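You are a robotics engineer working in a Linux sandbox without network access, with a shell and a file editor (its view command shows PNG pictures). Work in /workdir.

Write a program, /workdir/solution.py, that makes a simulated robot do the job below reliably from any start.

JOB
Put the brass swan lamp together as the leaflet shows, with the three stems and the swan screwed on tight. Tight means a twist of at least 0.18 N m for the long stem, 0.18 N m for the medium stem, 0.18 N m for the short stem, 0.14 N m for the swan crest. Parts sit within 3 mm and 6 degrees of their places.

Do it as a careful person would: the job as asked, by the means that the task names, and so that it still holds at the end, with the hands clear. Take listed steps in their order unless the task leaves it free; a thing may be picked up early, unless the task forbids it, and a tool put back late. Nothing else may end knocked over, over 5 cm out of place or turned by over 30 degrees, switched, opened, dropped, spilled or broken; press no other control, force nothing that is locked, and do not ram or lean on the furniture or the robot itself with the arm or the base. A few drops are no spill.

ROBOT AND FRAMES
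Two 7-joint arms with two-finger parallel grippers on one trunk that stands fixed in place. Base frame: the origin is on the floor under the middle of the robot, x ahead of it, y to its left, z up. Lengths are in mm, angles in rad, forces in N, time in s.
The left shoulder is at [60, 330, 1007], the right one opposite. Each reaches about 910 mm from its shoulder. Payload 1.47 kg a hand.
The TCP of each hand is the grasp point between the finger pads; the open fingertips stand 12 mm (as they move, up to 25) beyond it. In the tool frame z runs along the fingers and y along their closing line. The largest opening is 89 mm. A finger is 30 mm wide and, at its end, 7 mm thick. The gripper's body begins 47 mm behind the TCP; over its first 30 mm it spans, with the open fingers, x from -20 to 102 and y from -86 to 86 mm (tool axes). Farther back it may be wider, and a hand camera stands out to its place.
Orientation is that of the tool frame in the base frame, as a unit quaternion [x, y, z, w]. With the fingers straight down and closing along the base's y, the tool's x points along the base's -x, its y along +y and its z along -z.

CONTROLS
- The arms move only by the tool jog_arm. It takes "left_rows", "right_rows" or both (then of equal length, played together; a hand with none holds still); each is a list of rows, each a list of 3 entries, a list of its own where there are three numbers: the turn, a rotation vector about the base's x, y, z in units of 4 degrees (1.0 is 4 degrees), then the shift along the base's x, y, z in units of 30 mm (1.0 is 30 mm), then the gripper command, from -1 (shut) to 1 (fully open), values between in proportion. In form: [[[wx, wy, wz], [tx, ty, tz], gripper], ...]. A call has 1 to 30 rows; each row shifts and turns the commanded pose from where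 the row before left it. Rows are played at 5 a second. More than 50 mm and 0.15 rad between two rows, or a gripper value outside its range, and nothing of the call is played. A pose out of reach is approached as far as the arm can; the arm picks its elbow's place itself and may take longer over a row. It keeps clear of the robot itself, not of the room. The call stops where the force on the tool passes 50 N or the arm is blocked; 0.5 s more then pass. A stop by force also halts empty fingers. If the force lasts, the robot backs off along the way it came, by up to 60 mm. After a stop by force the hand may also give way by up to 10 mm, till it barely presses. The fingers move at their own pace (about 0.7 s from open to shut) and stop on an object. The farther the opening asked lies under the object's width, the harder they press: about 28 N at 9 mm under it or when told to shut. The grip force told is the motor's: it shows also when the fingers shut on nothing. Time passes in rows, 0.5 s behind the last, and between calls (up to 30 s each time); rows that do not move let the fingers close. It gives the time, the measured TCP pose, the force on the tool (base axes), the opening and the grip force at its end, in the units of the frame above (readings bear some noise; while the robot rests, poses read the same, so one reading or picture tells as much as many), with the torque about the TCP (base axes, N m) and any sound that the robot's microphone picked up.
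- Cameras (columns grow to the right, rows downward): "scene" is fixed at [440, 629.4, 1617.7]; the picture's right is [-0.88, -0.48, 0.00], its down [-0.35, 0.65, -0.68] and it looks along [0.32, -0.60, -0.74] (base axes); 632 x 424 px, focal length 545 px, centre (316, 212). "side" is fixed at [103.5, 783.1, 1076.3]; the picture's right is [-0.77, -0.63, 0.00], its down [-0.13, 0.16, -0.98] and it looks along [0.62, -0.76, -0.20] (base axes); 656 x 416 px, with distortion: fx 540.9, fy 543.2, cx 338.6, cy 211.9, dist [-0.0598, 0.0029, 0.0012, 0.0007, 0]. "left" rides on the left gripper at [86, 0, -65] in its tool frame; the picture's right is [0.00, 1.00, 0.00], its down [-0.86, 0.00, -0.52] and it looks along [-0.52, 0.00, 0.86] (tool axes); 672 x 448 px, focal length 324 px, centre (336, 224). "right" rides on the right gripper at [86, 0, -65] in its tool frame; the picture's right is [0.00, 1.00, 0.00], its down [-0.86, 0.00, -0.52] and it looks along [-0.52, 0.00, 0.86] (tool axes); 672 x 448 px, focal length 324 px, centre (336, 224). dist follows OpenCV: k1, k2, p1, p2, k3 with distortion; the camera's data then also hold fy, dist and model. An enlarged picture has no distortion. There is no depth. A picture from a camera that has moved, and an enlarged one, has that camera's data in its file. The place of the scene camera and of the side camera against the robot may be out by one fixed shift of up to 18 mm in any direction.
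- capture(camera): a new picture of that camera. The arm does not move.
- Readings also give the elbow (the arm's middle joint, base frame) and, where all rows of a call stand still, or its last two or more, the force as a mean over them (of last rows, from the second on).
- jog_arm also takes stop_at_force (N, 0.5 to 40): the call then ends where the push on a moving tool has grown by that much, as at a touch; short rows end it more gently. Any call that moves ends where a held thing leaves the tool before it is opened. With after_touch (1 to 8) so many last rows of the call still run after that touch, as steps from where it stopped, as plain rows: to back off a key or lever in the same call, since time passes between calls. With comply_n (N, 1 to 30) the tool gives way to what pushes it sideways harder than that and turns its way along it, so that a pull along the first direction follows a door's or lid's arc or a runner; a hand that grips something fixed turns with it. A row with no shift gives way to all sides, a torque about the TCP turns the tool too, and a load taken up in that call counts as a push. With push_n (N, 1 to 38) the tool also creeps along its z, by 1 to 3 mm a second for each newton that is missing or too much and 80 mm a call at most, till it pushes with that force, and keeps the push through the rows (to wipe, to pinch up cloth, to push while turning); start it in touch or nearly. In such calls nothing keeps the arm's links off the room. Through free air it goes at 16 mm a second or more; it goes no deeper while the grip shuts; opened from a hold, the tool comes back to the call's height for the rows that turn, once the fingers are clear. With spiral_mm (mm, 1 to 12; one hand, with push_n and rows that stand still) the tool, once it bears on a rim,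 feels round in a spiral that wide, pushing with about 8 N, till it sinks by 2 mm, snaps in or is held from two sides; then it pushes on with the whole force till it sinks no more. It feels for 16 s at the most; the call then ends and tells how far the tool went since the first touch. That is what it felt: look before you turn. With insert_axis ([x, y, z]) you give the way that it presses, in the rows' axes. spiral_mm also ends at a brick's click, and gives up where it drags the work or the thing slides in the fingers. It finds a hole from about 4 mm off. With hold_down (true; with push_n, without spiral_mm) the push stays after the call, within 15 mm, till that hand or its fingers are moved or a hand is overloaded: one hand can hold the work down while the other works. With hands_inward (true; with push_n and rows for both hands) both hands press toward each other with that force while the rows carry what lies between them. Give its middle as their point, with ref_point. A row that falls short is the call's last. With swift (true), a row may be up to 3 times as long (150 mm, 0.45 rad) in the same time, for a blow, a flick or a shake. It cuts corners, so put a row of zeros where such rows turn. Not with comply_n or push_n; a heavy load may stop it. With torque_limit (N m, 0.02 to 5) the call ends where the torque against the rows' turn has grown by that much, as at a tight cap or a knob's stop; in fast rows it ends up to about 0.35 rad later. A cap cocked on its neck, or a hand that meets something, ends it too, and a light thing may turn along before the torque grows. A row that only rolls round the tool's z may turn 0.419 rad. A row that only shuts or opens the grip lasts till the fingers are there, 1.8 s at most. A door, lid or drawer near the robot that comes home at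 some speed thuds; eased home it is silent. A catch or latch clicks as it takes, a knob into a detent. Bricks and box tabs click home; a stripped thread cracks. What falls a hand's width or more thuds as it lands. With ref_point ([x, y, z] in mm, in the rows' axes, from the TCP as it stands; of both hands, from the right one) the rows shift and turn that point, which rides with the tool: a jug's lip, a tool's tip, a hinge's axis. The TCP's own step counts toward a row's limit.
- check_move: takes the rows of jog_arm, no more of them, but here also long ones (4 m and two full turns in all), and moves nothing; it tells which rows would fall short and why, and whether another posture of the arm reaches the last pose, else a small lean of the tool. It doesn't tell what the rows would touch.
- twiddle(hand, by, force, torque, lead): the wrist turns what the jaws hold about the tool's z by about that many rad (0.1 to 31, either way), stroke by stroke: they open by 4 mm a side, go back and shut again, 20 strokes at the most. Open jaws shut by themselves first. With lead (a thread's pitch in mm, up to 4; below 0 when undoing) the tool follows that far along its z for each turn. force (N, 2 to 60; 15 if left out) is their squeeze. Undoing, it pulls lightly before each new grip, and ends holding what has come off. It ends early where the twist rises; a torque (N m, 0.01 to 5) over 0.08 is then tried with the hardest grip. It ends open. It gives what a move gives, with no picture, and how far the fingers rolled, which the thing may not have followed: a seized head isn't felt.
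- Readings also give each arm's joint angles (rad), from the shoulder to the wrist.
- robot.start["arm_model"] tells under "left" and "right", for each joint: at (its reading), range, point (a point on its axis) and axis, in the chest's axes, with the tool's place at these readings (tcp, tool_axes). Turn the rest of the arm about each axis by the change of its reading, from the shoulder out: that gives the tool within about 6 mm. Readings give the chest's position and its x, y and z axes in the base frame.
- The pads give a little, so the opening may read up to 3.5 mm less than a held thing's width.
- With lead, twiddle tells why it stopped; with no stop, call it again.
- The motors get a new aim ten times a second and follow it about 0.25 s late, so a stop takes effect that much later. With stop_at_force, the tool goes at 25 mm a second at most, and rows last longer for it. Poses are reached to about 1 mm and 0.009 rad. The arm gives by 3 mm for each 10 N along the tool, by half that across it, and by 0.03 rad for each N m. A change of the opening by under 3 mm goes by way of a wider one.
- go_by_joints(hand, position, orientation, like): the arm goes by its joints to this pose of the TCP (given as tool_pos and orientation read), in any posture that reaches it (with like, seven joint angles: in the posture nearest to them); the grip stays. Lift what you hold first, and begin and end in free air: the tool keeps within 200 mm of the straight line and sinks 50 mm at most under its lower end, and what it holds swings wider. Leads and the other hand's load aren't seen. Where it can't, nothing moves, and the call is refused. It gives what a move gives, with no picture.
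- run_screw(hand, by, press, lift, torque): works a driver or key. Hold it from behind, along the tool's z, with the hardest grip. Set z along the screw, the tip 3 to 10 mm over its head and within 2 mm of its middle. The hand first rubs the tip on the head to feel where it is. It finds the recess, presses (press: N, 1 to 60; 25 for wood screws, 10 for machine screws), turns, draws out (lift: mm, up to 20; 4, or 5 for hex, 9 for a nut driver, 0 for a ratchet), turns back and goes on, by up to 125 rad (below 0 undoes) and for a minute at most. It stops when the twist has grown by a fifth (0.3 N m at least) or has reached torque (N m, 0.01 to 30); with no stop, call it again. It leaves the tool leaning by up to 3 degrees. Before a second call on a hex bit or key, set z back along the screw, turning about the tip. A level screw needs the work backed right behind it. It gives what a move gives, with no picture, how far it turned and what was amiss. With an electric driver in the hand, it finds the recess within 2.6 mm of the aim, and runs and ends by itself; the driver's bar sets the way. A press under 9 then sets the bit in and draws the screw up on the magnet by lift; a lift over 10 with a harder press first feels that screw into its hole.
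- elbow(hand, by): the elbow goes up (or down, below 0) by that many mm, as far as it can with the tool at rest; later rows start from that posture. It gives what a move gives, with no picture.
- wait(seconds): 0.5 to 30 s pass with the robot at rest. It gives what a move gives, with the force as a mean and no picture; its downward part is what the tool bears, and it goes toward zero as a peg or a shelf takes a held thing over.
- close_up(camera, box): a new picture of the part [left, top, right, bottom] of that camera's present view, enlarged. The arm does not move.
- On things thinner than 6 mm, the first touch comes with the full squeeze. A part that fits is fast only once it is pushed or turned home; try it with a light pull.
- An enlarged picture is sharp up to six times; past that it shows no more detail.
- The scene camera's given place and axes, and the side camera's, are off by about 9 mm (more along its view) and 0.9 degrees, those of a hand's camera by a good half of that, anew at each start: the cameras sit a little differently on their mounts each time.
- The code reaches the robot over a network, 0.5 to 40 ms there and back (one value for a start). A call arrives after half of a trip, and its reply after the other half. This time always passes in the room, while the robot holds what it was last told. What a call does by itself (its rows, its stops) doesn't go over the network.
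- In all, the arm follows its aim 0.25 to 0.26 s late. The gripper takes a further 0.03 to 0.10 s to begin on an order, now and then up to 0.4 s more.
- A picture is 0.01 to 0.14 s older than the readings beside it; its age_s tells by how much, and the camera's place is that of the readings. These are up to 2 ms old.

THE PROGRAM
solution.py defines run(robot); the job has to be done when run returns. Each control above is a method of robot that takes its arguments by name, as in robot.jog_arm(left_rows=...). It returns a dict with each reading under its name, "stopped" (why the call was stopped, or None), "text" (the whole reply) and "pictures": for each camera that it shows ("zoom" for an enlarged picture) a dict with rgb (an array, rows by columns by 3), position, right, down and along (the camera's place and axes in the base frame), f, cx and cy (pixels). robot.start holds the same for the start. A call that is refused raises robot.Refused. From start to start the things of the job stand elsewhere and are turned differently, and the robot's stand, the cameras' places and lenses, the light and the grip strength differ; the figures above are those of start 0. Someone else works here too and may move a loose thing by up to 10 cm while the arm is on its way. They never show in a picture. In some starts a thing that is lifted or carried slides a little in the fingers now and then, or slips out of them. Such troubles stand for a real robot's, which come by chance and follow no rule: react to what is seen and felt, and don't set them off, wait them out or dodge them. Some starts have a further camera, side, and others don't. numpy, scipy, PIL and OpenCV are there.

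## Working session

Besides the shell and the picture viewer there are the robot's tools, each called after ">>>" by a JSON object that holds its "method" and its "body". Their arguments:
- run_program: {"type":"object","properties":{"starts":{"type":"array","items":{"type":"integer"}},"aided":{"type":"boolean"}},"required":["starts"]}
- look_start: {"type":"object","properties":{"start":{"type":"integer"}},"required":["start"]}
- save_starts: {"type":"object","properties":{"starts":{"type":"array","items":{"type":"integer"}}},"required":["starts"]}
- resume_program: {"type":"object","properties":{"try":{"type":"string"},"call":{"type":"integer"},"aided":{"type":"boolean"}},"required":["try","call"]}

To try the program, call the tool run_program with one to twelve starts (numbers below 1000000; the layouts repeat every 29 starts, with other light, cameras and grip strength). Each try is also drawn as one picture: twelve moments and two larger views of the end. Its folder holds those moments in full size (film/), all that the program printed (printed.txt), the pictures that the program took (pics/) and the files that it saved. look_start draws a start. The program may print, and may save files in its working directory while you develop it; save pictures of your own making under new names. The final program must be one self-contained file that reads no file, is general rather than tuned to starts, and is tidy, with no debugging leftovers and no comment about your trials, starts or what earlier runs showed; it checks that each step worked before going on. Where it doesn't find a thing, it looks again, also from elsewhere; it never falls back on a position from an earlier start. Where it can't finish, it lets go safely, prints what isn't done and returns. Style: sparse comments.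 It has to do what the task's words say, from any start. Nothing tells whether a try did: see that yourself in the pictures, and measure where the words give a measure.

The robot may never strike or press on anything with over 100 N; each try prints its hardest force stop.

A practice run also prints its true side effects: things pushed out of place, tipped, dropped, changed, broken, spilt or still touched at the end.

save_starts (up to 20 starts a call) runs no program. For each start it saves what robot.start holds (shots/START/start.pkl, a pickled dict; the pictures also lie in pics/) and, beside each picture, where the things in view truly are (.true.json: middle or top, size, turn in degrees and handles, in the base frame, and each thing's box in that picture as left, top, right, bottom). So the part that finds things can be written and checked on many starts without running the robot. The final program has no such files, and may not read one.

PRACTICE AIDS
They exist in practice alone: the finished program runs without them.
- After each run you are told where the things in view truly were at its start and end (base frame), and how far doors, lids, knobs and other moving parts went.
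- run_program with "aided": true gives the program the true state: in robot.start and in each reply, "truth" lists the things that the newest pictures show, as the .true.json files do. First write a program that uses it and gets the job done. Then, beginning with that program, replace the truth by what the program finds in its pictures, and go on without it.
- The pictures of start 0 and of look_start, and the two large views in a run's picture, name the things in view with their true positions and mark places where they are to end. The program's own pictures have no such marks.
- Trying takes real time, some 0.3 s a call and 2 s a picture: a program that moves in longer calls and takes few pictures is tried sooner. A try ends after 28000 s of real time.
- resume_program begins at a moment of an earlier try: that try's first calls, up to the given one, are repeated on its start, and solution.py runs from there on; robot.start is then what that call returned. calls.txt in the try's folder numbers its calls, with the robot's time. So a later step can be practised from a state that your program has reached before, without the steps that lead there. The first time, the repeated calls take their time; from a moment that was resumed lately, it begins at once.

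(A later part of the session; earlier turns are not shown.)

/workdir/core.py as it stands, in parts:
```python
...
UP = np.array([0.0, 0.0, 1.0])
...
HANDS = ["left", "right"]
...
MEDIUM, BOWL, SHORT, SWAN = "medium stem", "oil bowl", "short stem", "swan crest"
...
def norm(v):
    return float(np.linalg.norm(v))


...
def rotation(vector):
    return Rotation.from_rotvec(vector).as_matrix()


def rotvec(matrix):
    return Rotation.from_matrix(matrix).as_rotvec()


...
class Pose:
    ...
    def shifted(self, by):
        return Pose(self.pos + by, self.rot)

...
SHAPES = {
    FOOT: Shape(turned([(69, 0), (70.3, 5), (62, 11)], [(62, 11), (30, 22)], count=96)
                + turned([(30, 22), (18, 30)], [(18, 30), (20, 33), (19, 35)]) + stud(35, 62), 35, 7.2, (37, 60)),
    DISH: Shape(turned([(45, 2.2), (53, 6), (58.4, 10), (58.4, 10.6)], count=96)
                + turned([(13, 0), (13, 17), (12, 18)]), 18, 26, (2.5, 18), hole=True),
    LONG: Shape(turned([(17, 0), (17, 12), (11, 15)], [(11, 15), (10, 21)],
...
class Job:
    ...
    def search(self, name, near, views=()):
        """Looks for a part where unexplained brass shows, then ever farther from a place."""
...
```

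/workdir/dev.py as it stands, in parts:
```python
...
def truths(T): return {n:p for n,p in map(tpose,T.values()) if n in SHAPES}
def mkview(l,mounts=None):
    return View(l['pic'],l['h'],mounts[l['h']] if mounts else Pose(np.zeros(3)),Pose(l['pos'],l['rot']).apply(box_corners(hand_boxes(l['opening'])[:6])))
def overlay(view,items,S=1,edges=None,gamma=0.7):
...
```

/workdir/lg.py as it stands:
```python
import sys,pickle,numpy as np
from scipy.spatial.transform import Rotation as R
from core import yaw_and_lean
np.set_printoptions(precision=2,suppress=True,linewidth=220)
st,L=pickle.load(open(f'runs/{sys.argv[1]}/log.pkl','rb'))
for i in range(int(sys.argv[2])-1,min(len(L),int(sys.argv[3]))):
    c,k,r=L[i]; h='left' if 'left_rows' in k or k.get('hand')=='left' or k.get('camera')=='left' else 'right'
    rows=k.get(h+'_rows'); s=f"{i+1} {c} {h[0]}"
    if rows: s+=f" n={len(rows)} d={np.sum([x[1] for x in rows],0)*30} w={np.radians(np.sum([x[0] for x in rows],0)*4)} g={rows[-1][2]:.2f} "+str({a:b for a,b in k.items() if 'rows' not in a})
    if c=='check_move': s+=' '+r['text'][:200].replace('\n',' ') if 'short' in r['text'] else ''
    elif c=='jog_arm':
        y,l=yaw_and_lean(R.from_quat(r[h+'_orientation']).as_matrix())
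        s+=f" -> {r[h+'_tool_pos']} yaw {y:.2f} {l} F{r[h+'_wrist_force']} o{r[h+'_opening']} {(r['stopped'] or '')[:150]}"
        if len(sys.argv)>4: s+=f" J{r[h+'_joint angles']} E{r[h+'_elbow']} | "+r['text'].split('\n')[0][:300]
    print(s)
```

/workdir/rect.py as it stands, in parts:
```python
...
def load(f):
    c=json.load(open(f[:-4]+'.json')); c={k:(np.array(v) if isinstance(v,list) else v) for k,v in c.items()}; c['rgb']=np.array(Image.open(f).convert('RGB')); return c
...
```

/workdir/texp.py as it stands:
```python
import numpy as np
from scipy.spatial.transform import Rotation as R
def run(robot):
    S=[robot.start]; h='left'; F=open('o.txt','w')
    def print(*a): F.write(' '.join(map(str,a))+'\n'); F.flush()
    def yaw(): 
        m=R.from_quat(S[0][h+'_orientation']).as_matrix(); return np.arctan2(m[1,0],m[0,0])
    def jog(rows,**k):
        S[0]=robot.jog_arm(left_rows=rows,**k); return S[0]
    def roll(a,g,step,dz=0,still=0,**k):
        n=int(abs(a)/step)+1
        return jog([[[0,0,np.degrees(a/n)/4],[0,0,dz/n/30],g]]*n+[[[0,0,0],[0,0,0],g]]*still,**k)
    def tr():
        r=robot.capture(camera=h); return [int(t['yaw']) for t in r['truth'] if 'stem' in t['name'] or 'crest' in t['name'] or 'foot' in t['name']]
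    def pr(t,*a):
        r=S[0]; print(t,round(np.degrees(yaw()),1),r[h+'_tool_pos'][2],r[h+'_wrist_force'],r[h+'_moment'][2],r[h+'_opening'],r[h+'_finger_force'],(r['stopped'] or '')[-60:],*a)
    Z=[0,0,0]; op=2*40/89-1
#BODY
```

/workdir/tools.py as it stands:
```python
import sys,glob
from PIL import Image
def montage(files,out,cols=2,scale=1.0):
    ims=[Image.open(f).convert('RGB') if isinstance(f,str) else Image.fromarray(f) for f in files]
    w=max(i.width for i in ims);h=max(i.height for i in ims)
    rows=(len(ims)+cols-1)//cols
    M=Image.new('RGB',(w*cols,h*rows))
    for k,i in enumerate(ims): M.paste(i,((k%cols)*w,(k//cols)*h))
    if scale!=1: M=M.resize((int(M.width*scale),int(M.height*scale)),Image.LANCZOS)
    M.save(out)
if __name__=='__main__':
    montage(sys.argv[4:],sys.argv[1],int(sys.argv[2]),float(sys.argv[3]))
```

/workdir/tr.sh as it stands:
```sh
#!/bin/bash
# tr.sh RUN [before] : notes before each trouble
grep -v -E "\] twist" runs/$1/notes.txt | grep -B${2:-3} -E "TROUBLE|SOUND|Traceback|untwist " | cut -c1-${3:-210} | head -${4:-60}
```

```bash
cd /workdir && cat >> dev.py <<'E'

import re
def run_mounts(d):
    l=[x for x in open(f'runs/{d}/notes.txt') if 'calibrate False' in x][-1]
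    a=[np.array(x.split(),float) for x in re.findall(r'\[([-\d. ]+ [-\d. ]+)\]',l)]
    return {h:Pose(a[2*i],rotation(np.radians(a[2*i+1]))) for i,h in enumerate(HANDS)}
def log_views(d,calls):
    """views (and truth then) of the last pictures at or before the given calls"""
    st,L=pickle.load(open(f'runs/{d}/log.pkl','rb')); M=run_mounts(d); last=st; T={}; out={}; cur=None
    for i,(c,k,r) in enumerate(L):
        if 'left_tool_pos' in r: last=r
        for t in r.get('truth',[]): T[t['name']]=t
        if r['pictures']: cur=(k,r,last,dict(T))
        if i+1 in calls:
            k,r,la,TT=cur; h=k['camera']; p=dict(list(r['pictures'].values())[0]); p['rgb']=cv2.imdecode(p['rgb'],1)
            P=Pose(la[h+'_tool_pos'],Rotation.from_quat(la[h+'_orientation']).as_matrix())
            v=mkview(dict(pic=p,h=h,pos=P.pos,rot=P.rot,opening=la[h+'_opening']),M); v.tool=P; v.T=TT; out[i+1]=v
    return [out[c] for c in calls]
def noted(d,call,word):
    for l in open(f'runs/{d}/notes.txt'):
        if l.startswith(f'[{call}] {word}'):
            m=re.search(r'<\[([^\]]*)\] tilt \S+ yaw (\S+)>',l); return Pose(np.array(m[1].split(),float),rotation(UP*np.radians(float(m[2]))))
def maskim(v): return np.uint8(np.dstack([v.brass,v.brass*0.8+0.3*v.felt,0.4*v.wood+0.3*(1-v.open)]).clip(0,1)*255)
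E
cat > show.py <<'E'
from dev import *
d=sys.argv[1]; V=log_views(d,list(map(int,sys.argv[2:]))); ims=[]
for v in V:
    tr=truths(v.T)
    if BOWL in tr: tr[BOWL]=tr[BOWL].shifted(tr[BOWL].rot@[0,5.2,0])
    ims+=[overlay(v,[(SHAPES[n],p) for n,p in tr.items()]),maskim(v)]
montage(ims,'tmp/o.png',2 if len(V)<3 else 4,0.8 if len(V)<3 else 0.55)
E
./py lg.py 016_start1 574 592 | cut -c1-200; ./py show.py 016_start1 579 580 588 591
```

```text
574 close_up r
575 check_move r n=19 d=[-249.01  359.83  229.72] w=[-0.    0.01  2.05] g=-1.00 {}
576 check_move r n=21 d=[-249.01  359.83  247.72] w=[-0.    0.01  2.05] g=-1.00 {}
577 jog_arm r n=30 d=[-158.46  228.98  310.  ] w=[-0.   0.   1.3] g=-1.00 {} -> [492.6, 2.6, 1121.6] yaw -2.83 [ 0. -0.] F[0.3, 0.3, -0.2] o26.6 
578 jog_arm r n=12 d=[-90.55 130.85 -62.28] w=[0.   0.   0.74] g=-1.00 {} -> [400.8, 134.3, 1059.6] yaw -2.09 [-0.   -0.01] F[-0.2, -0.4, -0.3] o26.6 
579 close_up r
580 capture r
581 jog_arm r n=1 d=[-0.6  -1.43 -9.37] w=[-0.02  0.   -0.08] g=-1.00 {} -> [400.8, 133.2, 1048.8] yaw -2.17 [-0.01 -0.02] F[0.4, -0.1, -0.6] o26.6 
582 jog_arm r n=1 d=[-0.6  -0.33  1.43] w=[0. 0. 0.] g=-1.00 {} -> [399.9, 132.7, 1050.7] yaw -2.16 [-0.01 -0.02] F[0.1, -0.3, -0.4] o26.6 
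583 jog_arm r n=12 d=[  0.3    0.17 -13.47] w=[0. 0. 0.] g=-1.00 {'stop_at_force': 3} -> [401.0, 133.4, 1043.6] yaw -2.16 [-0.01 -0.02] F[1.4, 2.3, 0.2] o26.6 stopped in row 8 (right hand): the force 
584 jog_arm r n=3 d=[0. 0. 0.] w=[0. 0. 0.] g=-1.00 {'push_n': 5, 'spiral_mm': 4, 'insert_axis': [0, 0, -1]} -> [401.1, 133.6, 1043.6] yaw -2.15 [-0.01 -0.02] F[-0.5, -0.4, 0.7] o26.6 stopped in row 3
585 jog_arm r n=3 d=[ 0.   0.  16.1] w=[-0.  0.  0.] g=-1.00 {} -> [401.9, 134.4, 1060.4] yaw -2.15 [-0.01 -0.02] F[-1.3, 0.4, -1.4] o26.6 
586 check_move r n=13 d=[-55.83  40.52  51.4 ] w=[-0.39 -0.12  1.49] g=-1.00 {}
587 jog_arm r n=13 d=[-55.83  40.52  51.4 ] w=[-0.39 -0.12  1.49] g=-1.00 {} -> [346.0, 174.2, 1112.4] yaw -0.63 [ 0.29 -0.2 ] F[-0.2, 0.5, -0.9] o26.6 
588 close_up r
589 check_move r n=27 d=[110.31 -80.82  -0.6 ] w=[ 0.42  0.57 -3.08] g=-1.00 {}
590 jog_arm r n=27 d=[110.31 -80.82  -0.6 ] w=[ 0.42  0.57 -3.08] g=-1.00 {} -> [456.6, 92.7, 1112.6] yaw 2.50 [-0.28  0.21] F[0.3, 0.7, -1.0] o26.6 
591 close_up r
592 check_move r n=17 d=[  93.3 -637.8  -15.5] w=[-0.18 -0.3   0.22] g=-1.00 {}
```

View /workdir/tmp/o.png

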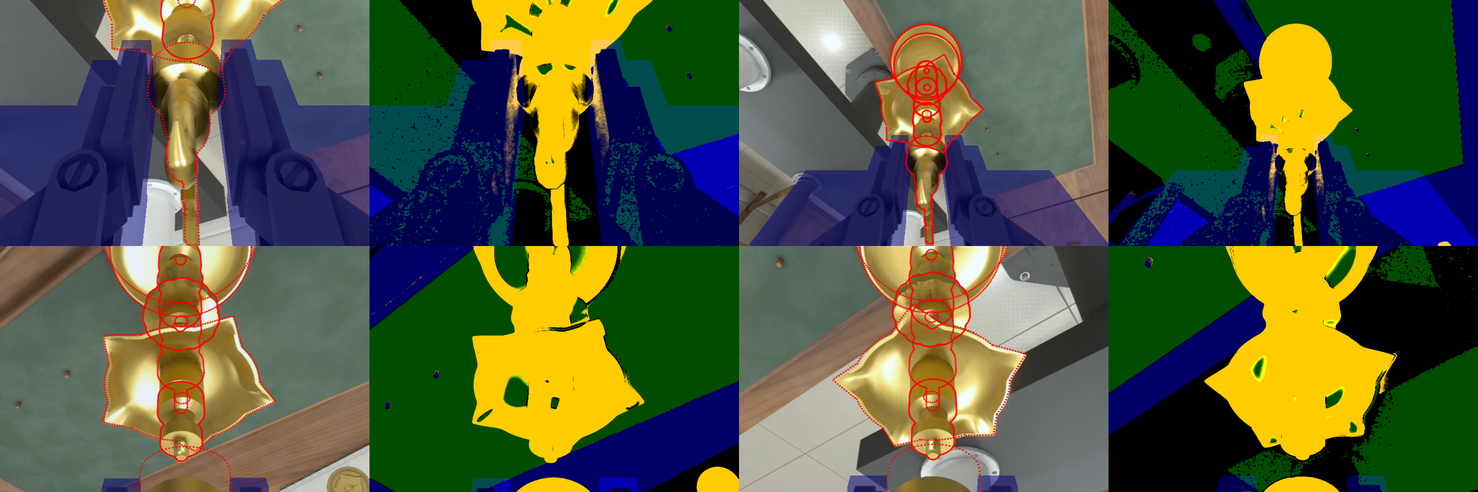

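```bash
cd /workdir && ./py lg.py 016_start4 486 501 j | sed 's/ | time.*//; s/jog_arm //; s/ E\[.*//; s/{[^}]*}//' ; ./py lg.py 016_start4 650 665 j | sed 's/ | time.*//; s/jog_arm //; s/ E\[.*//; s/{[^}]*}//'; ./py - <<'E'
import pickle
st,L=pickle.load(open('runs/016_start4/log.pkl','rb'))
print(L[499][2]['text'][:900])
E
```

```text
486 l n=1 d=[1.06 1.07 0.79] w=[ 0. -0. -0.] g=-0.06  -> [571.2, 37.1, 1006.1] yaw -1.21 [ 0. -0.] F[1.6, 1.1, -1.0] o42.2  J[1.351, 0.806, -1.349, 1.36, 0.784, 1.56, 2.014]
487 l n=1 d=[-0.74 -0.53  0.69] w=[0. 0. 0.] g=-0.06  -> [570.0, 36.5, 1007.6] yaw -1.20 [-0.    0.01] F[-0.6, 0.1, -0.7] o42.2  J[1.353, 0.81, -1.353, 1.353, 0.778, 1.567, 2.028]
488 l n=1 d=[ 0.46  0.07 -0.81] w=[-0.01 -0.   -0.  ] g=-0.06  -> [570.8, 36.7, 1006.8] yaw -1.20 [-0. -0.] F[-0.1, -0.1, -0.2] o42.2  J[1.351, 0.805, -1.349, 1.36, 0.785, 1.56, 2.023]
489 l n=1 d=[0. 0. 0.] w=[0. 0. 0.] g=-1.00  -> [569.5, 36.3, 1006.8] yaw -1.21 [-0.   -0.01] F[-3.2, -0.2, 1.7] o25.1  J[1.353, 0.803, -1.347, 1.361, 0.784, 1.562, 2.019]
490 l n=15 d=[ 0.96  0.27 -0.84] w=[ 0.01 -0.   -4.2 ] g=-1.00  -> [569.3, 34.8, 1006.0] yaw 0.87 [-0.01 -0.01] F[-3.6, -1.8, 1.2] o25.1  J[0.984, 0.468, -0.623, 1.393, 0.281, 1.374, -1.915]
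491 l n=1 d=[0. 0. 0.] w=[0. 0. 0.] g=-0.06  -> [569.2, 34.8, 1006.0] yaw 0.87 [-0.01 -0.01] F[0.7, 0.5, 0.3] o41.6  J[0.984, 0.466, -0.621, 1.395, 0.279, 1.374, -1.916]
492 l n=12 d=[ 1.26  1.77 -0.04] w=[0.03 0.   4.21] g=-0.06  -> [573.2, 39.6, 1005.2] yaw -1.18 [ 0.01 -0.01] F[0.1, 0.9, 0.0] o41.6  J[1.347, 0.782, -1.325, 1.379, 0.763, 1.531, 2.044]
493 l n=1 d=[0. 0. 0.] w=[0. 0. 0.] g=-1.00  -> [570.0, 37.0, 1005.3] yaw -1.20 [ 0.   -0.01] F[-8.5, -0.4, 1.6] o26.0  J[1.351, 0.778, -1.319, 1.377, 0.759, 1.536, 2.039]
494 l n=16 d=[ 0.46 -0.43 -0.18] w=[ 0.01  0.   -4.21] g=-1.00  -> [569.2, 34.6, 1004.4] yaw 0.88 [-0.01 -0.  ] F[-6.7, -2.6, 0.9] o26.0  J[0.984, 0.471, -0.621, 1.393, 0.281, 1.374, -1.906]
495 l n=1 d=[0. 0. 0.] w=[0. 0. 0.] g=-0.06  -> [569.1, 34.5, 1004.4] yaw 0.88 [-0.01 -0.  ] F[-0.4, 0.4, 0.3] o42.4  J[0.984, 0.469, -0.621, 1.393, 0.279, 1.372, -1.904]
496 l n=12 d=[1.36 2.07 0.72] w=[ 0.02 -0.    4.2 ] g=-0.06  -> [574.6, 40.9, 1005.9] yaw -1.20 [ 0.01 -0.01] F[0.9, 0.5, 0.3] o42.4  J[1.344, 0.791, -1.333, 1.372, 0.771, 1.538, 2.023]
497 l n=1 d=[0. 0. 0.] w=[0. 0. 0.] g=-1.00  -> [570.7, 37.8, 1006.7] yaw -1.20 [-0.   -0.01] F[-10.0, -1.7, 3.2] o25.6  J[1.346, 0.785, -1.33, 1.37, 0.77, 1.546, 2.025]
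498 l n=15 d=[-0.24 -1.23 -2.42] w=[ 0.01 -0.   -4.2 ] g=-1.00  -> [569.2, 33.9, 1005.4] yaw 0.88 [-0.01 -0.  ] F[-9.5, -3.9, 4.0] o25.6  J[0.967, 0.468, -0.597, 1.386, 0.267, 1.375, -1.899]
499 l n=1 d=[0. 0. 0.] w=[0. 0. 0.] g=-0.06  -> [570.2, 33.9, 1005.1] yaw 0.88 [-0.01 -0.  ] F[-0.2, 0.0, -0.2] o41.5  J[0.963, 0.469, -0.595, 1.384, 0.267, 1.377, -1.899]
500 l n=12 d=[ 0.26  2.67 -0.82] w=[ 0.03 -0.01  4.2 ] g=-0.06  -> [574.8, 42.9, 1001.5] yaw -1.20 [-0.   -0.01] F[0.8, -0.5, -0.3] o42.1  J[1.333, 0.78, -1.309, 1.377, 0.754, 1.529, 2.025]
501 l n=1 d=[0. 0. 0.] w=[0. 0. 0.] g=-0.06  -> [574.6, 42.5, 1001.8] yaw -1.21 [ 0.   -0.01] F[0.0, 0.0, 0.4] o41.5  J[1.333, 0.778, -1.307, 1.379, 0.754, 1.527, 2.021]
650 l n=12 d=[-1.86 -2.25  0.08] w=[ 0.   -0.   -3.14] g=-1.00  -> [568.5, 33.4, 1053.6] yaw 0.88 [-0.01 -0.01] F[-5.7, -1.8, 1.8] o15.1  J[0.911, 0.457, -0.552, 1.248, 0.243, 1.501, -1.873]
651 l n=1 d=[0. 0. 0.] w=[0. 0. 0.] g=0.62  -> [568.4, 33.5, 1053.5] yaw 0.88 [-0.   -0.01] F[0.1, 0.4, -0.2] o71.8  J[0.913, 0.456, -0.55, 1.251, 0.241, 1.497, -1.871]
652 l n=9 d=[2.54 3.05 0.58] w=[0.02 0.01 3.14] g=0.62  -> [572.7, 39.1, 1054.1] yaw -2.25 [-0.   -0.01] F[0.3, -0.2, 0.7] o71.8  J[1.171, 0.609, -1.037, 1.225, 0.525, 1.578, 1.115]
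653 l n=1 d=[0. 0. 0.] w=[0. 0. 0.] g=-1.00  -> [573.7, 40.2, 1054.1] yaw -2.25 [-0.   -0.01] F[0.7, 2.1, -0.1] o14.9  J[1.183, 0.623, -1.068, 1.223, 0.546, 1.585, 1.101]
654 l n=12 d=[-2.76 -3.65 -0.65] w=[ 0.01 -0.   -3.15] g=-1.00  -> [567.7, 31.9, 1053.8] yaw 0.87 [-0. -0.] F[-8.3, -1.0, 2.6] o14.9  J[0.904, 0.456, -0.534, 1.248, 0.234, 1.499, -1.873]
655 l n=1 d=[0. 0. 0.] w=[0. 0. 0.] g=0.62  -> [568.2, 32.4, 1053.9] yaw 0.87 [-0. -0.] F[0.1, -0.1, 0.0] o72.0  J[0.902, 0.454, -0.532, 1.248, 0.232, 1.499, -1.873]
656 l n=9 d=[ 2.74  4.15 -0.45] w=[0.01 0.   3.15] g=0.62  -> [573.4, 40.9, 1053.5] yaw -2.25 [-0.   -0.01] F[0.2, -0.8, 0.8] o72.0  J[1.183, 0.613, -1.056, 1.232, 0.532, 1.574, 1.107]
657 l n=1 d=[0. 0. 0.] w=[0. 0. 0.] g=-1.00  -> [573.8, 40.1, 1052.4] yaw -2.26 [-0.01 -0.01] F[1.0, 0.4, 0.0] o15.2  J[1.175, 0.618, -1.049, 1.223, 0.534, 1.581, 1.105]
658 l n=12 d=[-2.86 -3.55  0.43] w=[ 0.01 -0.01 -3.15] g=-1.00  -> [567.2, 31.9, 1051.9] yaw 0.87 [-0. -0.] F[-2.9, -4.3, -0.4] o15.2  J[0.902, 0.452, -0.527, 1.255, 0.229, 1.496, -1.871]
659 l n=1 d=[0. 0. 0.] w=[0. 0. 0.] g=0.62  -> [567.1, 31.7, 1052.2] yaw 0.87 [-0. -0.] F[0.5, 0.8, 0.2] o72.4  J[0.902, 0.452, -0.527, 1.255, 0.229, 1.494, -1.871]
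660 l n=9 d=[3.84 4.85 0.63] w=[0.01 0.   3.15] g=0.62  -> [574.0, 40.1, 1053.9] yaw -2.25 [-0. -0.] F[0.6, 0.3, -0.3] o72.4  J[1.171, 0.616, -1.044, 1.218, 0.529, 1.581, 1.114]
661 l n=1 d=[0. 0. 0.] w=[0. 0. 0.] g=-1.00  -> [574.0, 40.3, 1053.9] yaw -2.25 [-0. -0.] F[-0.6, -0.1, 0.4] o14.8  J[1.169, 0.614, -1.042, 1.22, 0.527, 1.581, 1.112]
662 l n=12 d=[-3.06 -3.75 -1.7 ] w=[ 0.   -0.   -3.15] g=-1.00  -> [567.4, 32.2, 1053.4] yaw 0.87 [-0.   -0.01] F[-7.1, -4.2, 2.1] o14.8  J[0.871, 0.443, -0.483, 1.253, 0.209, 1.492, -1.862]
663 l n=1 d=[0. 0. 0.] w=[0. 0. 0.] g=0.62  -> [566.5, 31.6, 1053.3] yaw 0.87 [-0.01 -0.01] F[-0.4, -0.3, 0.8] o72.0  J[0.871, 0.442, -0.482, 1.257, 0.209, 1.492, -1.862]
664 l n=9 d=[ 4.44  4.95 -1.1 ] w=[0.02 0.01 3.15] g=0.62  -> [575.5, 43.2, 1051.0] yaw -2.26 [-0.01 -0.01] F[0.3, 0.1, -1.1] o72.0  J[1.14, 0.59, -0.986, 1.232, 0.494, 1.562, 1.115]
665 l n=1 d=[0. 0. 0.] w=[0. 0. 0.] g=0.62  -> [575.4, 43.1, 1050.9] yaw -2.26 [-0.01 -0.01] F[0.7, 0.6, -0.1] o72.0  J[1.14, 0.59, -0.984, 1.232, 0.492, 1.562, 1.115]
time: 752.5
left_tool_pos: [574.8, 42.9, 1001.5]
left_orientation: [0.564, 0.826, -0.003, 0.002]
left_wrist_force: [0.8, -0.5, -0.3]
left_moment: [-0.04, -0.03, 0.0]
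left_opening: 42.1
left_finger_force: 0.1
left_joint angles: [1.333, 0.78, -1.309, 1.377, 0.754, 1.529, 2.025]
left_elbow: [161.1, 134.4, 1203.6]
right_tool_pos: [551.3, -543.6, 1098.1]
right_orientation: [0.979, -0.203, 0.001, -0.001]
right_wrist_force: [0.2, -0.2, -0.2]
right_moment: [0.01, 0.02, -0.02]
right_opening: 45.8
right_finger_force: 0.1
right_joint angles: [0.162, 0.265, -0.698, 1.398, 0.173, 1.538, -0.115]
right_elbow: [177.7, -346.0, 1280.4]
left joints allow a turn about the tool's z of: [5.411, -1.047]
chest position: [0.3, -0.1, 1007.0]
chest axes: [[1.0, 0.0, -0.0001], [0.0, 1.0, 0.0], [0.0001, 0.0, 1.0]]
```

```bash
cd /workdir && cat > tmp/aim.py <<'E'
import sys,pickle
from dev import *
for d,h in (('016_start4','left'),('016_start1','left'),('016_start3','right'),('015_start13','left')):
    st,L=pickle.load(open(f'runs/{d}/log.pkl','rb'))
    P=lambda r:Pose(r[h+'_tool_pos'],Rotation.from_quat(r[h+'_orientation']).as_matrix())
    aim=P(st); prev=P(st); E=[]
    for i,(c,k,r) in enumerate(L):
        if c=='jog_arm' and h+'_rows' in k:
            rel=prev
            for w,t,g in k[h+'_rows']:
                aim=Pose(aim.pos+np.array(t)*30,rotation(np.radians(w)*4)@aim.rot)
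                rel=Pose(rel.pos+np.array(t)*30,rotation(np.radians(w)*4)@rel.rot)
            m=P(r); prev=m
            if r['stopped']: aim=m; continue
            E.append([i+1,*(m.pos-aim.pos),*np.degrees(rotvec(m.rot@aim.rot.T)),*(m.pos-rel.pos)])
    E=np.array(E); print(d,'rms abs',np.sqrt((E[:,1:7]**2).mean(0)),'max',np.abs(E[:,1:7]).max(0),'rms rel',np.sqrt((E[:,7:]**2).mean(0)))
    if d=='016_start4': print(E[((E[:,0]>484)&(E[:,0]<503))|((E[:,0]>640)&(E[:,0]<667))])
E
./py tmp/aim.py
```

```text
016_start4 rms abs [1.82 1.58 1.42 0.18 0.18 0.29] max [6.89 5.52 6.44 0.53 0.66 1.06] rms rel [1.07 1.19 0.73]
[[485.     1.49  -0.88   1.64   0.01   0.11   0.36  -1.06  -1.07  -0.79]
 [486.     2.23  -0.35   0.95  -0.15   0.08   0.08   0.74   0.53  -0.69]
 [487.     1.77  -0.42   1.75   0.17   0.13   0.21  -0.46  -0.07   0.81]
 [488.     2.11  -0.28   1.76  -0.08   0.17   0.35   0.34   0.13   0.01]
 [489.     0.81  -0.68   1.76  -0.27   0.3    0.03  -1.3   -0.4    0.  ]
 [490.    -0.35  -2.45   1.81  -0.48   0.08  -0.39  -1.16  -1.77   0.04]
 [491.    -0.45  -2.45   1.81  -0.53   0.19  -0.6   -0.1    0.     0.  ]
 [492.     2.29   0.58   1.05  -0.16  -0.07   0.61   2.74   3.03  -0.76]
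 [493.    -0.91  -2.02   1.15  -0.15   0.34  -0.22  -3.2   -2.6    0.1 ]
 [494.    -2.17  -3.99   0.43  -0.47   0.22  -0.12  -1.26  -1.97  -0.72]
 [495.    -2.27  -4.09   0.43  -0.47   0.22  -0.12  -0.1   -0.1    0.  ]
 [496.     1.87   0.25   1.21  -0.16  -0.14   0.26   4.14   4.33   0.78]
 [497.    -2.03  -2.85   2.01  -0.25   0.34   0.01  -3.9   -3.1    0.8 ]
 [498.    -3.29  -5.52   3.13  -0.21   0.23  -0.15  -1.26  -2.67   1.12]
 [499.    -2.29  -5.52   2.83  -0.26   0.34   0.     1.     0.    -0.3 ]
 [500.     2.05   0.81   0.04   0.01   0.07   0.39   4.34   6.33  -2.78]
 [501.     1.85   0.41   0.34  -0.15   0.04  -0.03  -0.2   -0.4    0.3 ]
 [502.     0.45   0.61   1.24  -0.15   0.04  -0.03  -1.4    0.2    0.9 ]
 [641.    -1.92   1.16  -1.25  -0.08  -0.11   0.11  -0.1   -0.3    0.1 ]
 [642.    -3.36  -0.69  -1.97  -0.23   0.21  -0.54  -1.44  -1.85  -0.73]
 [643.    -3.06  -0.19  -1.57  -0.33   0.17  -0.69   0.3    0.5    0.4 ]
 [644.    -1.7    1.16  -1.2   -0.13  -0.26   0.17   1.36   1.35   0.38]
 [645.    -2.3    0.76  -1.3   -0.08  -0.11   0.17  -0.6   -0.4   -0.1 ]
 [646.    -3.75  -0.89  -0.8   -0.44   0.12  -0.27  -1.44  -1.65   0.5 ]
 [647.    -3.85  -0.79  -1.    -0.28   0.07  -0.48  -0.1    0.1   -0.2 ]
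 [648.    -1.99   0.95  -2.1    0.03  -0.06  -0.2    1.86   1.75  -1.1 ]
 [649.    -1.99   1.45  -1.7    0.03  -0.06  -0.2    0.     0.5    0.4 ]
 [650.    -4.43  -1.7   -2.17  -0.43   0.38  -0.23  -2.44  -3.15  -0.48]
 [651.    -4.53  -1.6   -2.27  -0.53   0.33  -0.13  -0.1    0.1   -0.1 ]
 [652.    -2.78   0.95  -2.25   0.03  -0.06   0.24   1.76   2.55   0.02]
 [653.    -1.78   2.05  -2.25   0.08  -0.16   0.14   1.     1.1    0.  ]
 [654.    -5.02  -2.6   -1.9   -0.32   0.43  -0.3   -3.24  -4.65   0.35]
 [655.    -4.52  -2.1   -1.8   -0.32   0.43  -0.3    0.5    0.5    0.1 ]
 [656.    -2.06   2.24  -1.75  -0.08  -0.36   0.28   2.46   4.35   0.05]
 [657.    -1.66   1.44  -2.85  -0.08  -0.11   0.03   0.4   -0.8   -1.1 ]
 [658.    -5.41  -3.21  -3.78  -0.17   0.37  -0.52  -3.74  -4.65  -0.93]
 [659.    -5.51  -3.41  -3.48  -0.17   0.37  -0.42  -0.1   -0.2    0.3 ]
 [660.    -2.45   0.14  -2.41  -0.03  -0.21   0.16   3.06   3.55   1.07]
 [661.    -2.45   0.34  -2.41  -0.03  -0.21   0.16   0.     0.2    0.  ]
 [662.    -5.99  -4.02  -1.21  -0.32   0.43  -0.49  -3.54  -4.35   1.2 ]
 [663.    -6.89  -4.62  -1.31  -0.42   0.63  -0.49  -0.9   -0.6   -0.1 ]
 [664.    -2.34   2.03  -2.51  -0.18  -0.16  -0.15   4.56   6.65  -1.2 ]
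 [665.    -2.44   1.93  -2.61  -0.18  -0.16  -0.15  -0.1   -0.1   -0.1 ]
 [666.    -1.94   1.73  -2.21  -0.18  -0.16  -0.15   0.5   -0.2    0.4 ]]
016_start1 rms abs [1.52 1.41 1.52 0.19 0.18 0.37] max [5.01 4.29 5.87 0.57 0.58 1.04] rms rel [0.85 0.85 0.63]
016_start3 rms abs [1.56 2.3  1.89 0.2  0.22 0.36] max [5.46 8.75 7.52 0.62 0.57 1.22] rms rel [0.8  1.38 0.78]
015_start13 rms abs [0.85 1.25 1.67 0.17 0.21 0.42] max [2.73 4.34 5.61 0.59 0.76 1.34] rms rel [0.52 0.59 0.59]
```

```bash
cd /workdir && cat > tmp/aim2.py <<'E'
import sys,pickle
from dev import *
for d,h in (('016_start4','left'),('016_start1','left'),('016_start3','right'),('015_start13','left'),('015_start0','right')):
    st,L=pickle.load(open(f'runs/{d}/log.pkl','rb'))
    prev=np.array(st[h+'_tool_pos']); E=[]; 
    for i,(c,k,r) in enumerate(L):
        if c=='jog_arm' and h+'_rows' in k:
            rows=k[h+'_rows']; dd=np.sum([x[1] for x in rows],0)*30; w=np.radians(np.sum([x[0] for x in rows],0)*4)
            m=np.array(r[h+'_tool_pos']); e=m-prev-dd; prev=m
            kind='stop' if r['stopped'] else 'grip' if norm(dd)<1e-6 and norm(w)<1e-6 else 'stroke' if 'torque_limit' in k else 'feel' if 'stop_at_force' in k else 'tight' if norm(dd)<1e-6 else 'ret' if norm(dd)<9 and abs(w[2])>2 else 'small' if norm(dd)<9 else 'big'
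            E.append((kind,e,dd))
    print(d)
    import collections; G=collections.defaultdict(list)
    for a,b,c in zip(E,E[1:],E[2:]):
        if b[0]=='grip': G[(a[0],'grip',c[0])].append((a[1],c[1],c[2]))
        else: G[(b[0],c[0])].append((b[1],c[1],c[2]))
    for key,v in G.items():
        v=np.array(v)
        if len(v)>7 and 'stop' not in key and key[-1]!='grip': print('  ',key,len(v),'rms',np.sqrt((v[:,1]**2).mean()).round(2),'coef',((v[:,0]*v[:,1]).sum()/(v[:,0]**2).sum()).round(2))
E
./py tmp/aim2.py
```

```text
016_start4
   ('big', 'big') 73 rms 1.04 coef -0.25
   ('big', 'grip', 'small') 10 rms 0.48 coef -0.16
   ('small', 'feel') 12 rms 0.98 coef -0.09
   ('feel', 'small') 9 rms 0.56 coef -0.17
   ('big', 'grip', 'big') 13 rms 1.11 coef -0.12
   ('small', 'small') 17 rms 0.5 coef -0.36
   ('small', 'grip', 'stroke') 10 rms 0.88 coef -0.19
   ('stroke', 'grip', 'ret') 24 rms 2.31 coef -1.2
   ('ret', 'grip', 'stroke') 16 rms 1.84 coef -0.7
   ('tight', 'tight') 67 rms 0.14 coef 0.26
016_start1
   ('big', 'big') 67 rms 1.14 coef -0.32
   ('small', 'small') 23 rms 0.59 coef -0.35
   ('stroke', 'grip', 'ret') 17 rms 1.62 coef -1.21
   ('ret', 'grip', 'stroke') 16 rms 0.92 coef -0.25
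   ('tight', 'tight') 106 rms 0.17 coef 0.09
016_start3
   ('big', 'big') 53 rms 1.12 coef -0.31
   ('small', 'feel') 8 rms 0.76 coef -0.31
   ('big', 'grip', 'big') 11 rms 0.91 coef -0.24
   ('small', 'small') 21 rms 0.46 coef -0.33
   ('stroke', 'grip', 'ret') 10 rms 2.89 coef -2.46
   ('ret', 'grip', 'stroke') 8 rms 1.03 coef -0.35
   ('tight', 'tight') 43 rms 0.18 coef 0.05
015_start13
   ('big', 'big') 47 rms 1.13 coef -0.38
   ('small', 'small') 32 rms 0.5 coef -0.32
   ('big', 'grip', 'big') 8 rms 1.1 coef -0.52
   ('small', 'feel') 8 rms 0.75 coef 0.14
   ('stroke', 'grip', 'ret') 24 rms 0.98 coef -0.73
   ('ret', 'grip', 'stroke') 18 rms 0.59 coef 0.17
   ('tight', 'tight') 199 rms 0.19 coef -0.13
015_start0
   ('big', 'big') 30 rms 5.8 coef -0.04
   ('stroke', 'grip', 'ret') 10 rms 0.97 coef -0.54
   ('tight', 'tight') 20 rms 0.18 coef -0.4
   ('small', 'small') 16 rms 0.52 coef -0.44
```

```bash
cd /workdir && for s in 1 3 4; do grep -E "inhand|slipped" runs/016_start$s/notes.txt | sed -E 's/<[^>]*>//; s/ yaw.*//; s/ +/ /g; s/inhand //' | head -18; echo; done; ./tr.sh 016_start3 3 170 | sed -E 's/<[^>]*>//' | sed -n 5,42p
```

```text
[69] drip dish 0.99 [-0.57 -0.64 -0.59] [ 0.04 -0.11 -0.48] 26.10 ERR [-0.73 1.23 1.25] tilt 0
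[73] drip dish 1.00 [ 0.57 -0.42 -0.18] [-0.02 -0.08 0.7 ] 26.10 ERR [-0.73 0.46 1.23] tilt 0
[110] long stem 0.90 [-0.03 -0.67 -0.97] [0.22 0.08 1.13] 29.60 ERR [-0.79 0.72 2.15] tilt 0
[114] long stem 0.89 [ 1.09 0.25 -0.57] [-0.36 0.27 0.38] 29.60 ERR [ 0.13 -0.39 1.62] tilt 0
[222] lotus collar 0.99 [-0.28 -1.19 -0.33] [ 0.13 -0.34 -0.22] 49.90 ERR [-0.89 0.77 1.67] tilt 0
[226] lotus collar 0.97 [-0.04 -0.46 1.88] [-0.1 0.23 -2.18] 49.90 ERR [-0.83 0.79 1.39] tilt 1
[260] medium stem 0.95 [ 0.11 -0.84 -0.36] [0.4 0.23 0.36] 27.10 ERR [-0.3 0.78 1.27] tilt 0
[264] medium stem 0.97 [ 0.26 -0.16 -0.32] [-0.3 0.3 0.55] 27.10 ERR [-0.07 0.83 1.58] tilt 1
[368] oil bowl 0.96 [-0.17 -0.18 0.1 ] [ 0.05 0.34 -8.95] 23.80 ERR [ 8.95 -1.97 0.77] tilt 0
[372] oil bowl 0.99 [-0.35 -0.27 0.22] [-0.06 0.06 -0.24] 23.80 ERR [8.55 0.24 0.55] tilt 0
[411] short stem 1.00 [-0.7 -0.23 -0.15] [-0.09 0.83 -0.19] 21.20 ERR [-1.32 0.09 0.85] tilt 0
[416] short stem 1.00 [ 1.07 -0.2 0.87] [-0.06 0.4 0.16] 21.40 ERR [-0.82 -0.17 1.28] tilt 1
[574] swan crest 0.92 [ 1. 0.08 -1.27] [-0.13 0.37 0.52] 26.60 ERR [ 1.34 -1.93 1.92] tilt 0
[579] swan crest 0.90 [ 1.27 -0.65 0.67] [ 0.26 1.04 -4.24] 26.60 ERR [1.49 3.63 3.03] tilt 1
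[637] swan crest 0.93 [-0.22 -0.08 2.5 ] [ -0.36 1.42 -15. ] 26.60 ERR [1.61 0.6 1.95] tilt 2
[672] swan crest 0.86 [ 0.64 0.34 -1.38] [-0.21 0.43 0.45] 26.90 ERR [1.38 1.66 2.29] tilt 0
[676] swan crest 0.91 [ 2.28 -0.13 -1.06] [-0.17 0.16 -0.11] 26.90 ERR [0.26 4.73 3.02] tilt 1
[735] swan crest 0.94 [-1.84 -0.4 1.08] [ 0.26 0.66 -3.61] 26.90 ERR [ 3. -0.68 2.49] tilt 2

[88] drip dish 1.00 [-1. 0.68 0.71] [-0.19 -0.01 -0.37] 26.10 ERR [-0.36 -1.08 0.97] tilt 0
[92] drip dish 0.99 [0.07 0.43 0.17] [ 0.3 -0.22 0.56] 26.10 ERR [-0.13 -0.98 0.2 ] tilt 0
[130] long stem 0.91 [0.36 0.15 0.76] [ 0.65 -0.29 0.37] 29.30 ERR [ 0.82 -0.86 1.01] tilt 1
[134] long stem 0.93 [ 0.76 0.59 -0.48] [0. 0.54 0.15] 29.30 ERR [ 0.7 -1.64 0.91] tilt 0
[258] lotus collar 0.99 [ 0.43 -0.53 0.95] [-0.12 -0.37 4.16] 47.80 ERR [ 0.26 -0.9 -0.1 ] tilt 0
[262] lotus collar 0.99 [-0.22 0.85 0.39] [ 0.02 0.14 -0.08] 47.80 ERR [ 0.47 -1.08 -0.59] tilt 0
[298] medium stem 0.83 [-1.1 -0.04 0.97] [ 0.26 -0.13 0.22] 27.10 ERR [ 0.33 -1.33 0.04] tilt 0
[303] medium stem 0.84 [-0.14 0.94 2.26] [ 0.05 0.35 -0.58] 27.10 ERR [ 0.21 -1.1 0.27] tilt 0
[418] oil bowl 0.99 [-1.08 0.18 0.47] [-0.02 -0.16 0.21] 25.70 ERR [ 8.99 -3.96 0.21] tilt 0
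[421] TROUBLE the oil bowl slipped out of the fingers
[442] oil bowl 0.95 [-1.24 0.82 0.9 ] [-0.03 -0.25 0.16] 25.40 ERR [ 8.49 -4.69 0.58] tilt 0
[445] TROUBLE the oil bowl slipped out of the fingers
[465] oil bowl 1.00 [-1.38 0.76 0.68] [ 0.04 -0.14 0.3 ] 25.50 ERR [ 8.12 -5.48 0.78] tilt 0
[469] oil bowl 0.99 [-0.29 0.8 0.7 ] [ 0.18 0.14 13.35] 24.00 ERR [ 9.84 -2.76 0.79] tilt 0
[504] TROUBLE the short stem slipped out of the fingers
[528] short stem 1.00 [ 0.65 -0.28 1.84] [-0.01 -0.01 -0.09] 21.80 ERR [ 0.51 0.46 -0.5 ] tilt 0
[530] short stem 1.00 [-0.1 -0.24 0.19] [ 0. 0.09 -0.35] 21.80 ERR [ 0.76 0.49 -0.67] tilt 0
[532] short stem 1.00 [-0.04 -0.22 0.09] [-0.01 0.1 -0.23] 21.80 ERR [ 0.8 0.57 -0.76] tilt 0

[86] drip dish 0.98 [-0.98 -1.04 0.37] [0.06 0.26 0.33] 24.20 ERR [-0.76 0.85 -0.36] tilt 0
[90] drip dish 1.00 [-0.8 -1.14 0.68] [-0.17 -0.36 -0.84] 24.20 ERR [-0.09 1.5 -0.53] tilt 0
[119] long stem 0.91 [-0.33 -0.66 0.2 ] [-0.64 -0.07 0.01] 29.50 ERR [0.1 1.31 0.13] tilt 0
[123] long stem 0.90 [ 0.06 -0.7 0.05] [-0.09 -0.06 -0.06] 29.50 ERR [ 0.94 0.24 -0.33] tilt 0
[247] lotus collar 1.00 [-0.24 -1.13 0.81] [ 0.06 -0.27 -0.09] 50.10 ERR [-0.08 1.11 -0.71] tilt 0
[251] lotus collar 0.99 [-0.29 -1.08 -0.2 ] [ 0. 0.16 -0.17] 50.10 ERR [0.78 1.08 0.18] tilt 0
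[288] medium stem 0.94 [-0.75 -0.64 0.12] [-1.37 -0.56 -0.82] 27.50 ERR [-0.61 1.23 -0.4 ] tilt 1
[292] medium stem 0.82 [ 0.11 -0.71 -0.35] [-0.12 0.13 -1.15] 27.50 ERR [0.14 1.33 0.76] tilt 0
[394] oil bowl 0.99 [-0.83 -0.07 0.54] [-0.42 -0.11 -0.24] 25.60 ERR [ 8.76 -2.45 0. ] tilt 0
[398] oil bowl 0.99 [ 0.01 -0.62 0.2 ] [-0.11 0.02 0.11] 25.60 ERR [ 8.97 0.87 -0.83] tilt 1
[436] short stem 0.63 [ 0.19 0.3 -0.41] [0.11 0.13 0.28] 21.80 ERR [0.57 1.29 1.1 ] tilt 1
[441] short stem 0.95 [ 1.39 -0.91 0.58] [ 0.3 0.69 -0.51] 21.80 ERR [-0.08 1.48 0.42] tilt 1
[580] swan crest 0.21 [ 4.3 -0.42 4.45] [-0.19 -0.23 3.51] 14.70 ERR [-0.69 -8.4 21.83] tilt 0
[606] swan crest 0.86 [ 1.27 -1.22 -1.15] [-0.35 0.26 -1.27] 27.00 ERR [ 2.97 -0.29 0.99] tilt 1
[610] swan crest 0.85 [ 0.21 -1.07 0.11] [ 0.29 0.13 -0.17] 27.00 ERR [ 2.67 -2.13 0.99] tilt 0

--
[188] stroke 5.61 1.39 3.32 [-1.15  1.92  2.98] (0.40, 6.60, 0.90) (0.14, 0.01, -0.01) 29.50 None
[192] stroke 5.62 1.40 2.49 [-1.05  1.02  2.18] (-4.10, 5.40, 1.30) (0.14, 0.13, 0.04) 29.60 None
[196] stroke 5.61 1.40 1.65 [-2.35  2.12  1.78] (-3.30, 9.40, 3.90) (0.10, -0.02, 0.01) 29.40 None
[198] TROUBLE the right arm fell short
--
[263] lampcheck [-0.26 -0.96 -0.  ] 0.87
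[270] touch lotus collar  True [-0.34 -0.49 10.09] (0.70, -0.60, -1.60) ERR [ 0.29  0.29 -0.59] tilt 1 yaw -105.0
[271] spiral None [-0.24 -1.39 -1.61] (3.20, 8.50, 3.20)
[273] TROUBLE the left arm fell short
--
[415] confirm oil bowl  0.99 [-0.88 -0.67 -0.86] ERR [ 9.15 -4.06  0.41] tilt 0 yaw -90.0
[416] gripped 25.70 (-0.10, -0.60, 0.40) [-0.17  0.48 -0.4 ]
[418] inhand oil bowl  0.99 [-1.08  0.18  0.47] [-0.02 -0.16  0.21] 25.70 ERR [ 8.99 -3.96  0.21] tilt 0 yaw -90.0
[421] SOUND (heard: thud)
[421] TROUBLE the oil bowl slipped out of the fingers
--
[439] confirm oil bowl  0.97 [-0.81 -0.68 -0.47] ERR [ 9.18 -5.12  0.82] tilt 0 yaw -95.0
[440] gripped 25.40 (0.10, 0.00, -0.10) [-1.14 -0.15  0.9 ]
[442] inhand oil bowl  0.95 [-1.24  0.82  0.9 ] [-0.03 -0.25  0.16] 25.40 ERR [ 8.49 -4.69  0.58] tilt 0 yaw -95.0
[445] TROUBLE the oil bowl slipped out of the fingers
--
[500] confirm short stem  0.99 [ 0.5  -0.48 -0.86] ERR [ 0.27 -0.61  0.92] tilt 0 yaw -132.0
[502] confirm short stem  1.00 [ 0.93 -0.97 -0.65] ERR [ 0.42 -1.2   1.13] tilt 0 yaw -132.0
[503] gripped 20.90 (-0.80, -0.60, 0.00) [1.76 0.6  0.08]
[504] TROUBLE the short stem slipped out of the fingers
--
[525] confirm short stem  0.98 [-0.25 -1.46 -0.87] ERR [ 0.11 -1.48  0.93] tilt 0 yaw -129.0
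[526] gripped 21.80 (0.70, 0.20, -0.10) [0.31 0.05 1.86]
[528] inhand short stem  1.00 [ 0.65 -0.28  1.84] [-0.01 -0.01 -0.09] 21.80 ERR [ 0.51  0.46 -0.5 ] tilt 0 yaw -129.0
[529] TROUBLE the left arm has no free way
[530] inhand short stem  1.00 [-0.1  -0.24  0.19] [ 0.    0.09 -0.35] 21.80 ERR [ 0.76  0.49 -0.67] tilt 0 yaw -129.0
[531] TROUBLE the left arm has no free way
[532] inhand short stem  1.00 [-0.04 -0.22  0.09] [-0.01  0.1  -0.23] 21.80 ERR [ 0.8   0.57 -0.76] tilt 0 yaw -129.0
[533] TROUBLE the left arm has no free way
[534] inhand short stem  1.00 [ 0.   -0.21  0.02] [-0.02  0.09  0.01] 21.80 ERR [ 0.83  0.59 -0.78] tilt 0 yaw -129.0
[535] TROUBLE the left arm has no free way
[536] inhand short stem  1.00 [ 0.02 -0.22 -0.01] [-0.01  0.09 -0.21] 21.80 ERR [ 0.84  0.61 -0.77] tilt 0 yaw -129.0
```

```bash
cd /workdir && for r in "270 273" "416 421" "440 445" "466 468" "503 504" "526 529"; do ./py lg.py 016_start3 $r | sed 's/jog_arm //' | cut -c1-260; done; ./py - <<'E'
import pickle
st,L=pickle.load(open('runs/016_start3/log.pkl','rb'))
for i in (415,416,439,440,502): print(L[i][2]['right_finger_force'],L[i][2]['left_finger_force'])
print([l for l in L[270][2]['text'].split('\n') if not l.startswith(('left_','right_','chest'))])
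E
grep -E "locate|search" runs/016_start3/notes.txt | sed -n '/bowl/p;/short/p' | cut -c1-150
```

```text
270 l n=25 d=[  0.84   0.19 -29.69] w=[0. 0. 0.] g=-1.00 {'stop_at_force': 3} -> [544.8, -2.4, 922.6] yaw 2.56 [ 0.01 -0.01] F[0.7, -0.6, -1.6] o47.8 stopped in row 14 (left hand): the force on the tool changed by as much as was asked; the commanded pose now l
271 l n=3 d=[0. 0. 0.] w=[0. 0. 0.] g=-1.00 {'push_n': 5, 'spiral_mm': 4, 'insert_axis': [0, 0, -1]} -> [544.9, -3.3, 910.9] yaw 2.57 [0.01 0.01] F[3.2, 8.5, 3.2] o47.8 
272 l n=1 d=[0. 0. 0.] w=[0. 0. 0.] g=0.62 {} -> [544.6, -3.0, 910.9] yaw 2.57 [0.01 0.01] F[0.1, -0.7, 0.5] o72.4 
273 l n=5 d=[-0.55  0.05 40.  ] w=[-0.  0.  0.] g=0.62 {} -> [540.4, -11.8, 949.3] yaw 2.56 [ 0.01 -0.  ] F[-0.5, 0.8, 0.8] o72.4 
416 r n=1 d=[0. 0. 0.] w=[0. 0. 0.] g=-1.00 {} -> [647.6, -259.9, 791.5] yaw -2.97 [-0.  0.] F[-0.1, -0.6, 0.4] o25.7 
417 r n=4 d=[ 0.  0. 25.] w=[-0.  0. -0.] g=-1.00 {} -> [647.6, -259.1, 815.9] yaw -2.97 [-0.  0.] F[0.2, 0.5, -2.5] o25.7 
418 close_up r
419 check_move r n=14 d=[-101.23  256.58  171.1 ] w=[ 0.   -0.    0.36] g=-1.00 {}
420 check_move r n=29 d=[-101.23  256.58  216.1 ] w=[ 0.   -0.    0.36] g=-1.00 {}
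421 r n=29 d=[-101.23  256.58  216.1 ] w=[ 0.   -0.    0.36] g=-1.00 {} -> [646.4, -253.8, 1065.4] yaw -2.97 [-0.  0.] F[0.5, 0.2, -1.0] o0.0 stopped in row 15 (right hand): the held thing left the tool; the commanded pose is now the measured one
440 r n=1 d=[0. 0. 0.] w=[0. 0. 0.] g=-1.00 {} -> [645.9, -261.2, 792.8] yaw -3.07 [0. 0.] F[0.1, 0.0, -0.1] o25.4 
441 r n=4 d=[ 0.  0. 25.] w=[0. 0. 0.] g=-1.00 {} -> [646.5, -261.6, 817.0] yaw -3.07 [0. 0.] F[-0.8, -0.1, -1.6] o25.4 
442 close_up r
443 check_move r n=14 d=[-101.    258.67  171.72] w=[-0.   -0.    0.45] g=-1.00 {}
444 check_move r n=29 d=[-101.    258.67  216.72] w=[-0.   -0.    0.45] g=-1.00 {}
445 r n=29 d=[-101.    258.67  216.72] w=[-0.   -0.    0.45] g=-1.00 {} -> [649.3, -261.0, 927.8] yaw -3.07 [0.01 0.  ] F[0.6, 0.1, 1.1] o0.0 stopped in row 7 (right hand): the held thing left the tool; the commanded pose is now the measured one
466 check_move r n=14 d=[-104.23  260.3   171.52] w=[-0.   -0.    0.52] g=-1.00 {}
467 check_move r n=15 d=[-104.23  260.3   216.52] w=[-0.   -0.    0.52] g=-1.00 {}
468 r n=30 d=[-104.23  260.3   216.52] w=[-0.   -0.    0.52] g=-1.00 {} -> [548.0, -1.3, 1032.6] yaw -2.61 [0.01 0.  ] F[-0.2, -0.5, -1.3] o24.0 
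503 r n=1 d=[0. 0. 0.] w=[0. 0. 0.] g=-1.00 {} -> [500.1, -92.1, 799.3] yaw -2.71 [0.11 0.06] F[-0.8, -0.6, 0.0] o20.9 
504 r n=4 d=[ 0.  0. 25.] w=[-0. -0.  0.] g=-1.00 {} -> [499.1, -90.5, 825.6] yaw -2.71 [0.11 0.06] F[0.2, -0.1, 2.1] o0.0 
526 l n=1 d=[0. 0. 0.] w=[0. 0. 0.] g=-1.00 {} -> [499.0, -91.1, 801.1] yaw 1.00 [0.07 0.11] F[0.7, 0.2, -0.1] o21.8 
527 l n=4 d=[ 0.  0. 25.] w=[-0. -0.  0.] g=-1.00 {} -> [498.1, -90.1, 824.7] yaw 1.00 [0.07 0.11] F[0.1, 0.0, -1.3] o21.8 
528 close_up l
529 check_move l n=9 d=[ 47.85  86.17 200.32] w=[-0.   -0.   -0.08] g=-1.00 {}
26.1 0.0
25.6 0.1
26.2 0.0
26.0 0.1
25.7 0.0
['time: 425.9', "left joints allow a turn about the tool's z of: [3.316, -3.491]", 'the left tool went since the first touch: [0.4, -1.4, -0.1]']
[408] locate oil bowl <[ 647.83 -260.42  759.04] tilt 0.2 yaw 55> 0.80 2 ERR [10.03 -3.41  1.06] tilt 0 yaw -90.0
[408] located oil bowl <[ 647.77 -260.38  759.29] tilt 0.0 yaw 55> ERR [10.01 -3.39  1.29] tilt 0 yaw -90.0
[430] locate oil bowl <[ 647.1  -261.09  759.04] tilt 0.1 yaw 49> 0.80 2 ERR [10.02 -4.47  1.05] tilt 0 yaw -95.0
[430] located oil bowl <[ 647.04 -261.05  759.29] tilt 0.0 yaw 49> ERR [ 9.98 -4.44  1.29] tilt 0 yaw -95.0
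[454] locate oil bowl <[ 650.98 -262.49  758.47] tilt 0.6 yaw 46> 0.74 2 ERR [ 9.6  -5.05  0.52] tilt 0 yaw -99.0
[454] located oil bowl <[ 650.77 -262.19  759.28] tilt 0.0 yaw 46> ERR [ 9.49 -4.82  1.28] tilt 0 yaw -99.0
[494] locate short stem <[499.74 -92.43 758.57] tilt 0.4 yaw -19> 0.98 2 ERR [-0.26 -0.27  1.07] tilt 0 yaw -132.0
[494] located short stem <[499.52 -92.16 759.28] tilt 0.0 yaw -20> ERR [-0.48 -0.16  1.78] tilt 0 yaw -132.0
[514] locate short stem <[499.42 -90.31 758.82] tilt 0.3 yaw -11> 0.84 2 ERR [ 0.48 -0.2   1.32] tilt 0 yaw -129.0
[514] located short stem <[499.39 -90.05 759.3 ] tilt 0.0 yaw -10> ERR [ 0.39 -0.05  1.8 ] tilt 0 yaw -129.0
```

```bash
cd /workdir && cat > tmp/body.py <<'E'
    def pp(t):
        r=S[0]; print(t,round(np.degrees(yaw()),1),r[h+'_tool_pos'],r[h+'_wrist_force'],r[h+'_moment'],(r['stopped'] or '')[-60:])
    op=2*72/89-1; pp('start')
    jog([[Z,Z,-1]]*3,comply_n=1); pp('comply')
    jog([[Z,Z,op]]); pp('open')
    jog([[Z,[0,0,8/30],op]]*5); pp('up')
E
cat texp.py tmp/body.py > solution.py
```

```text
(no output)
```

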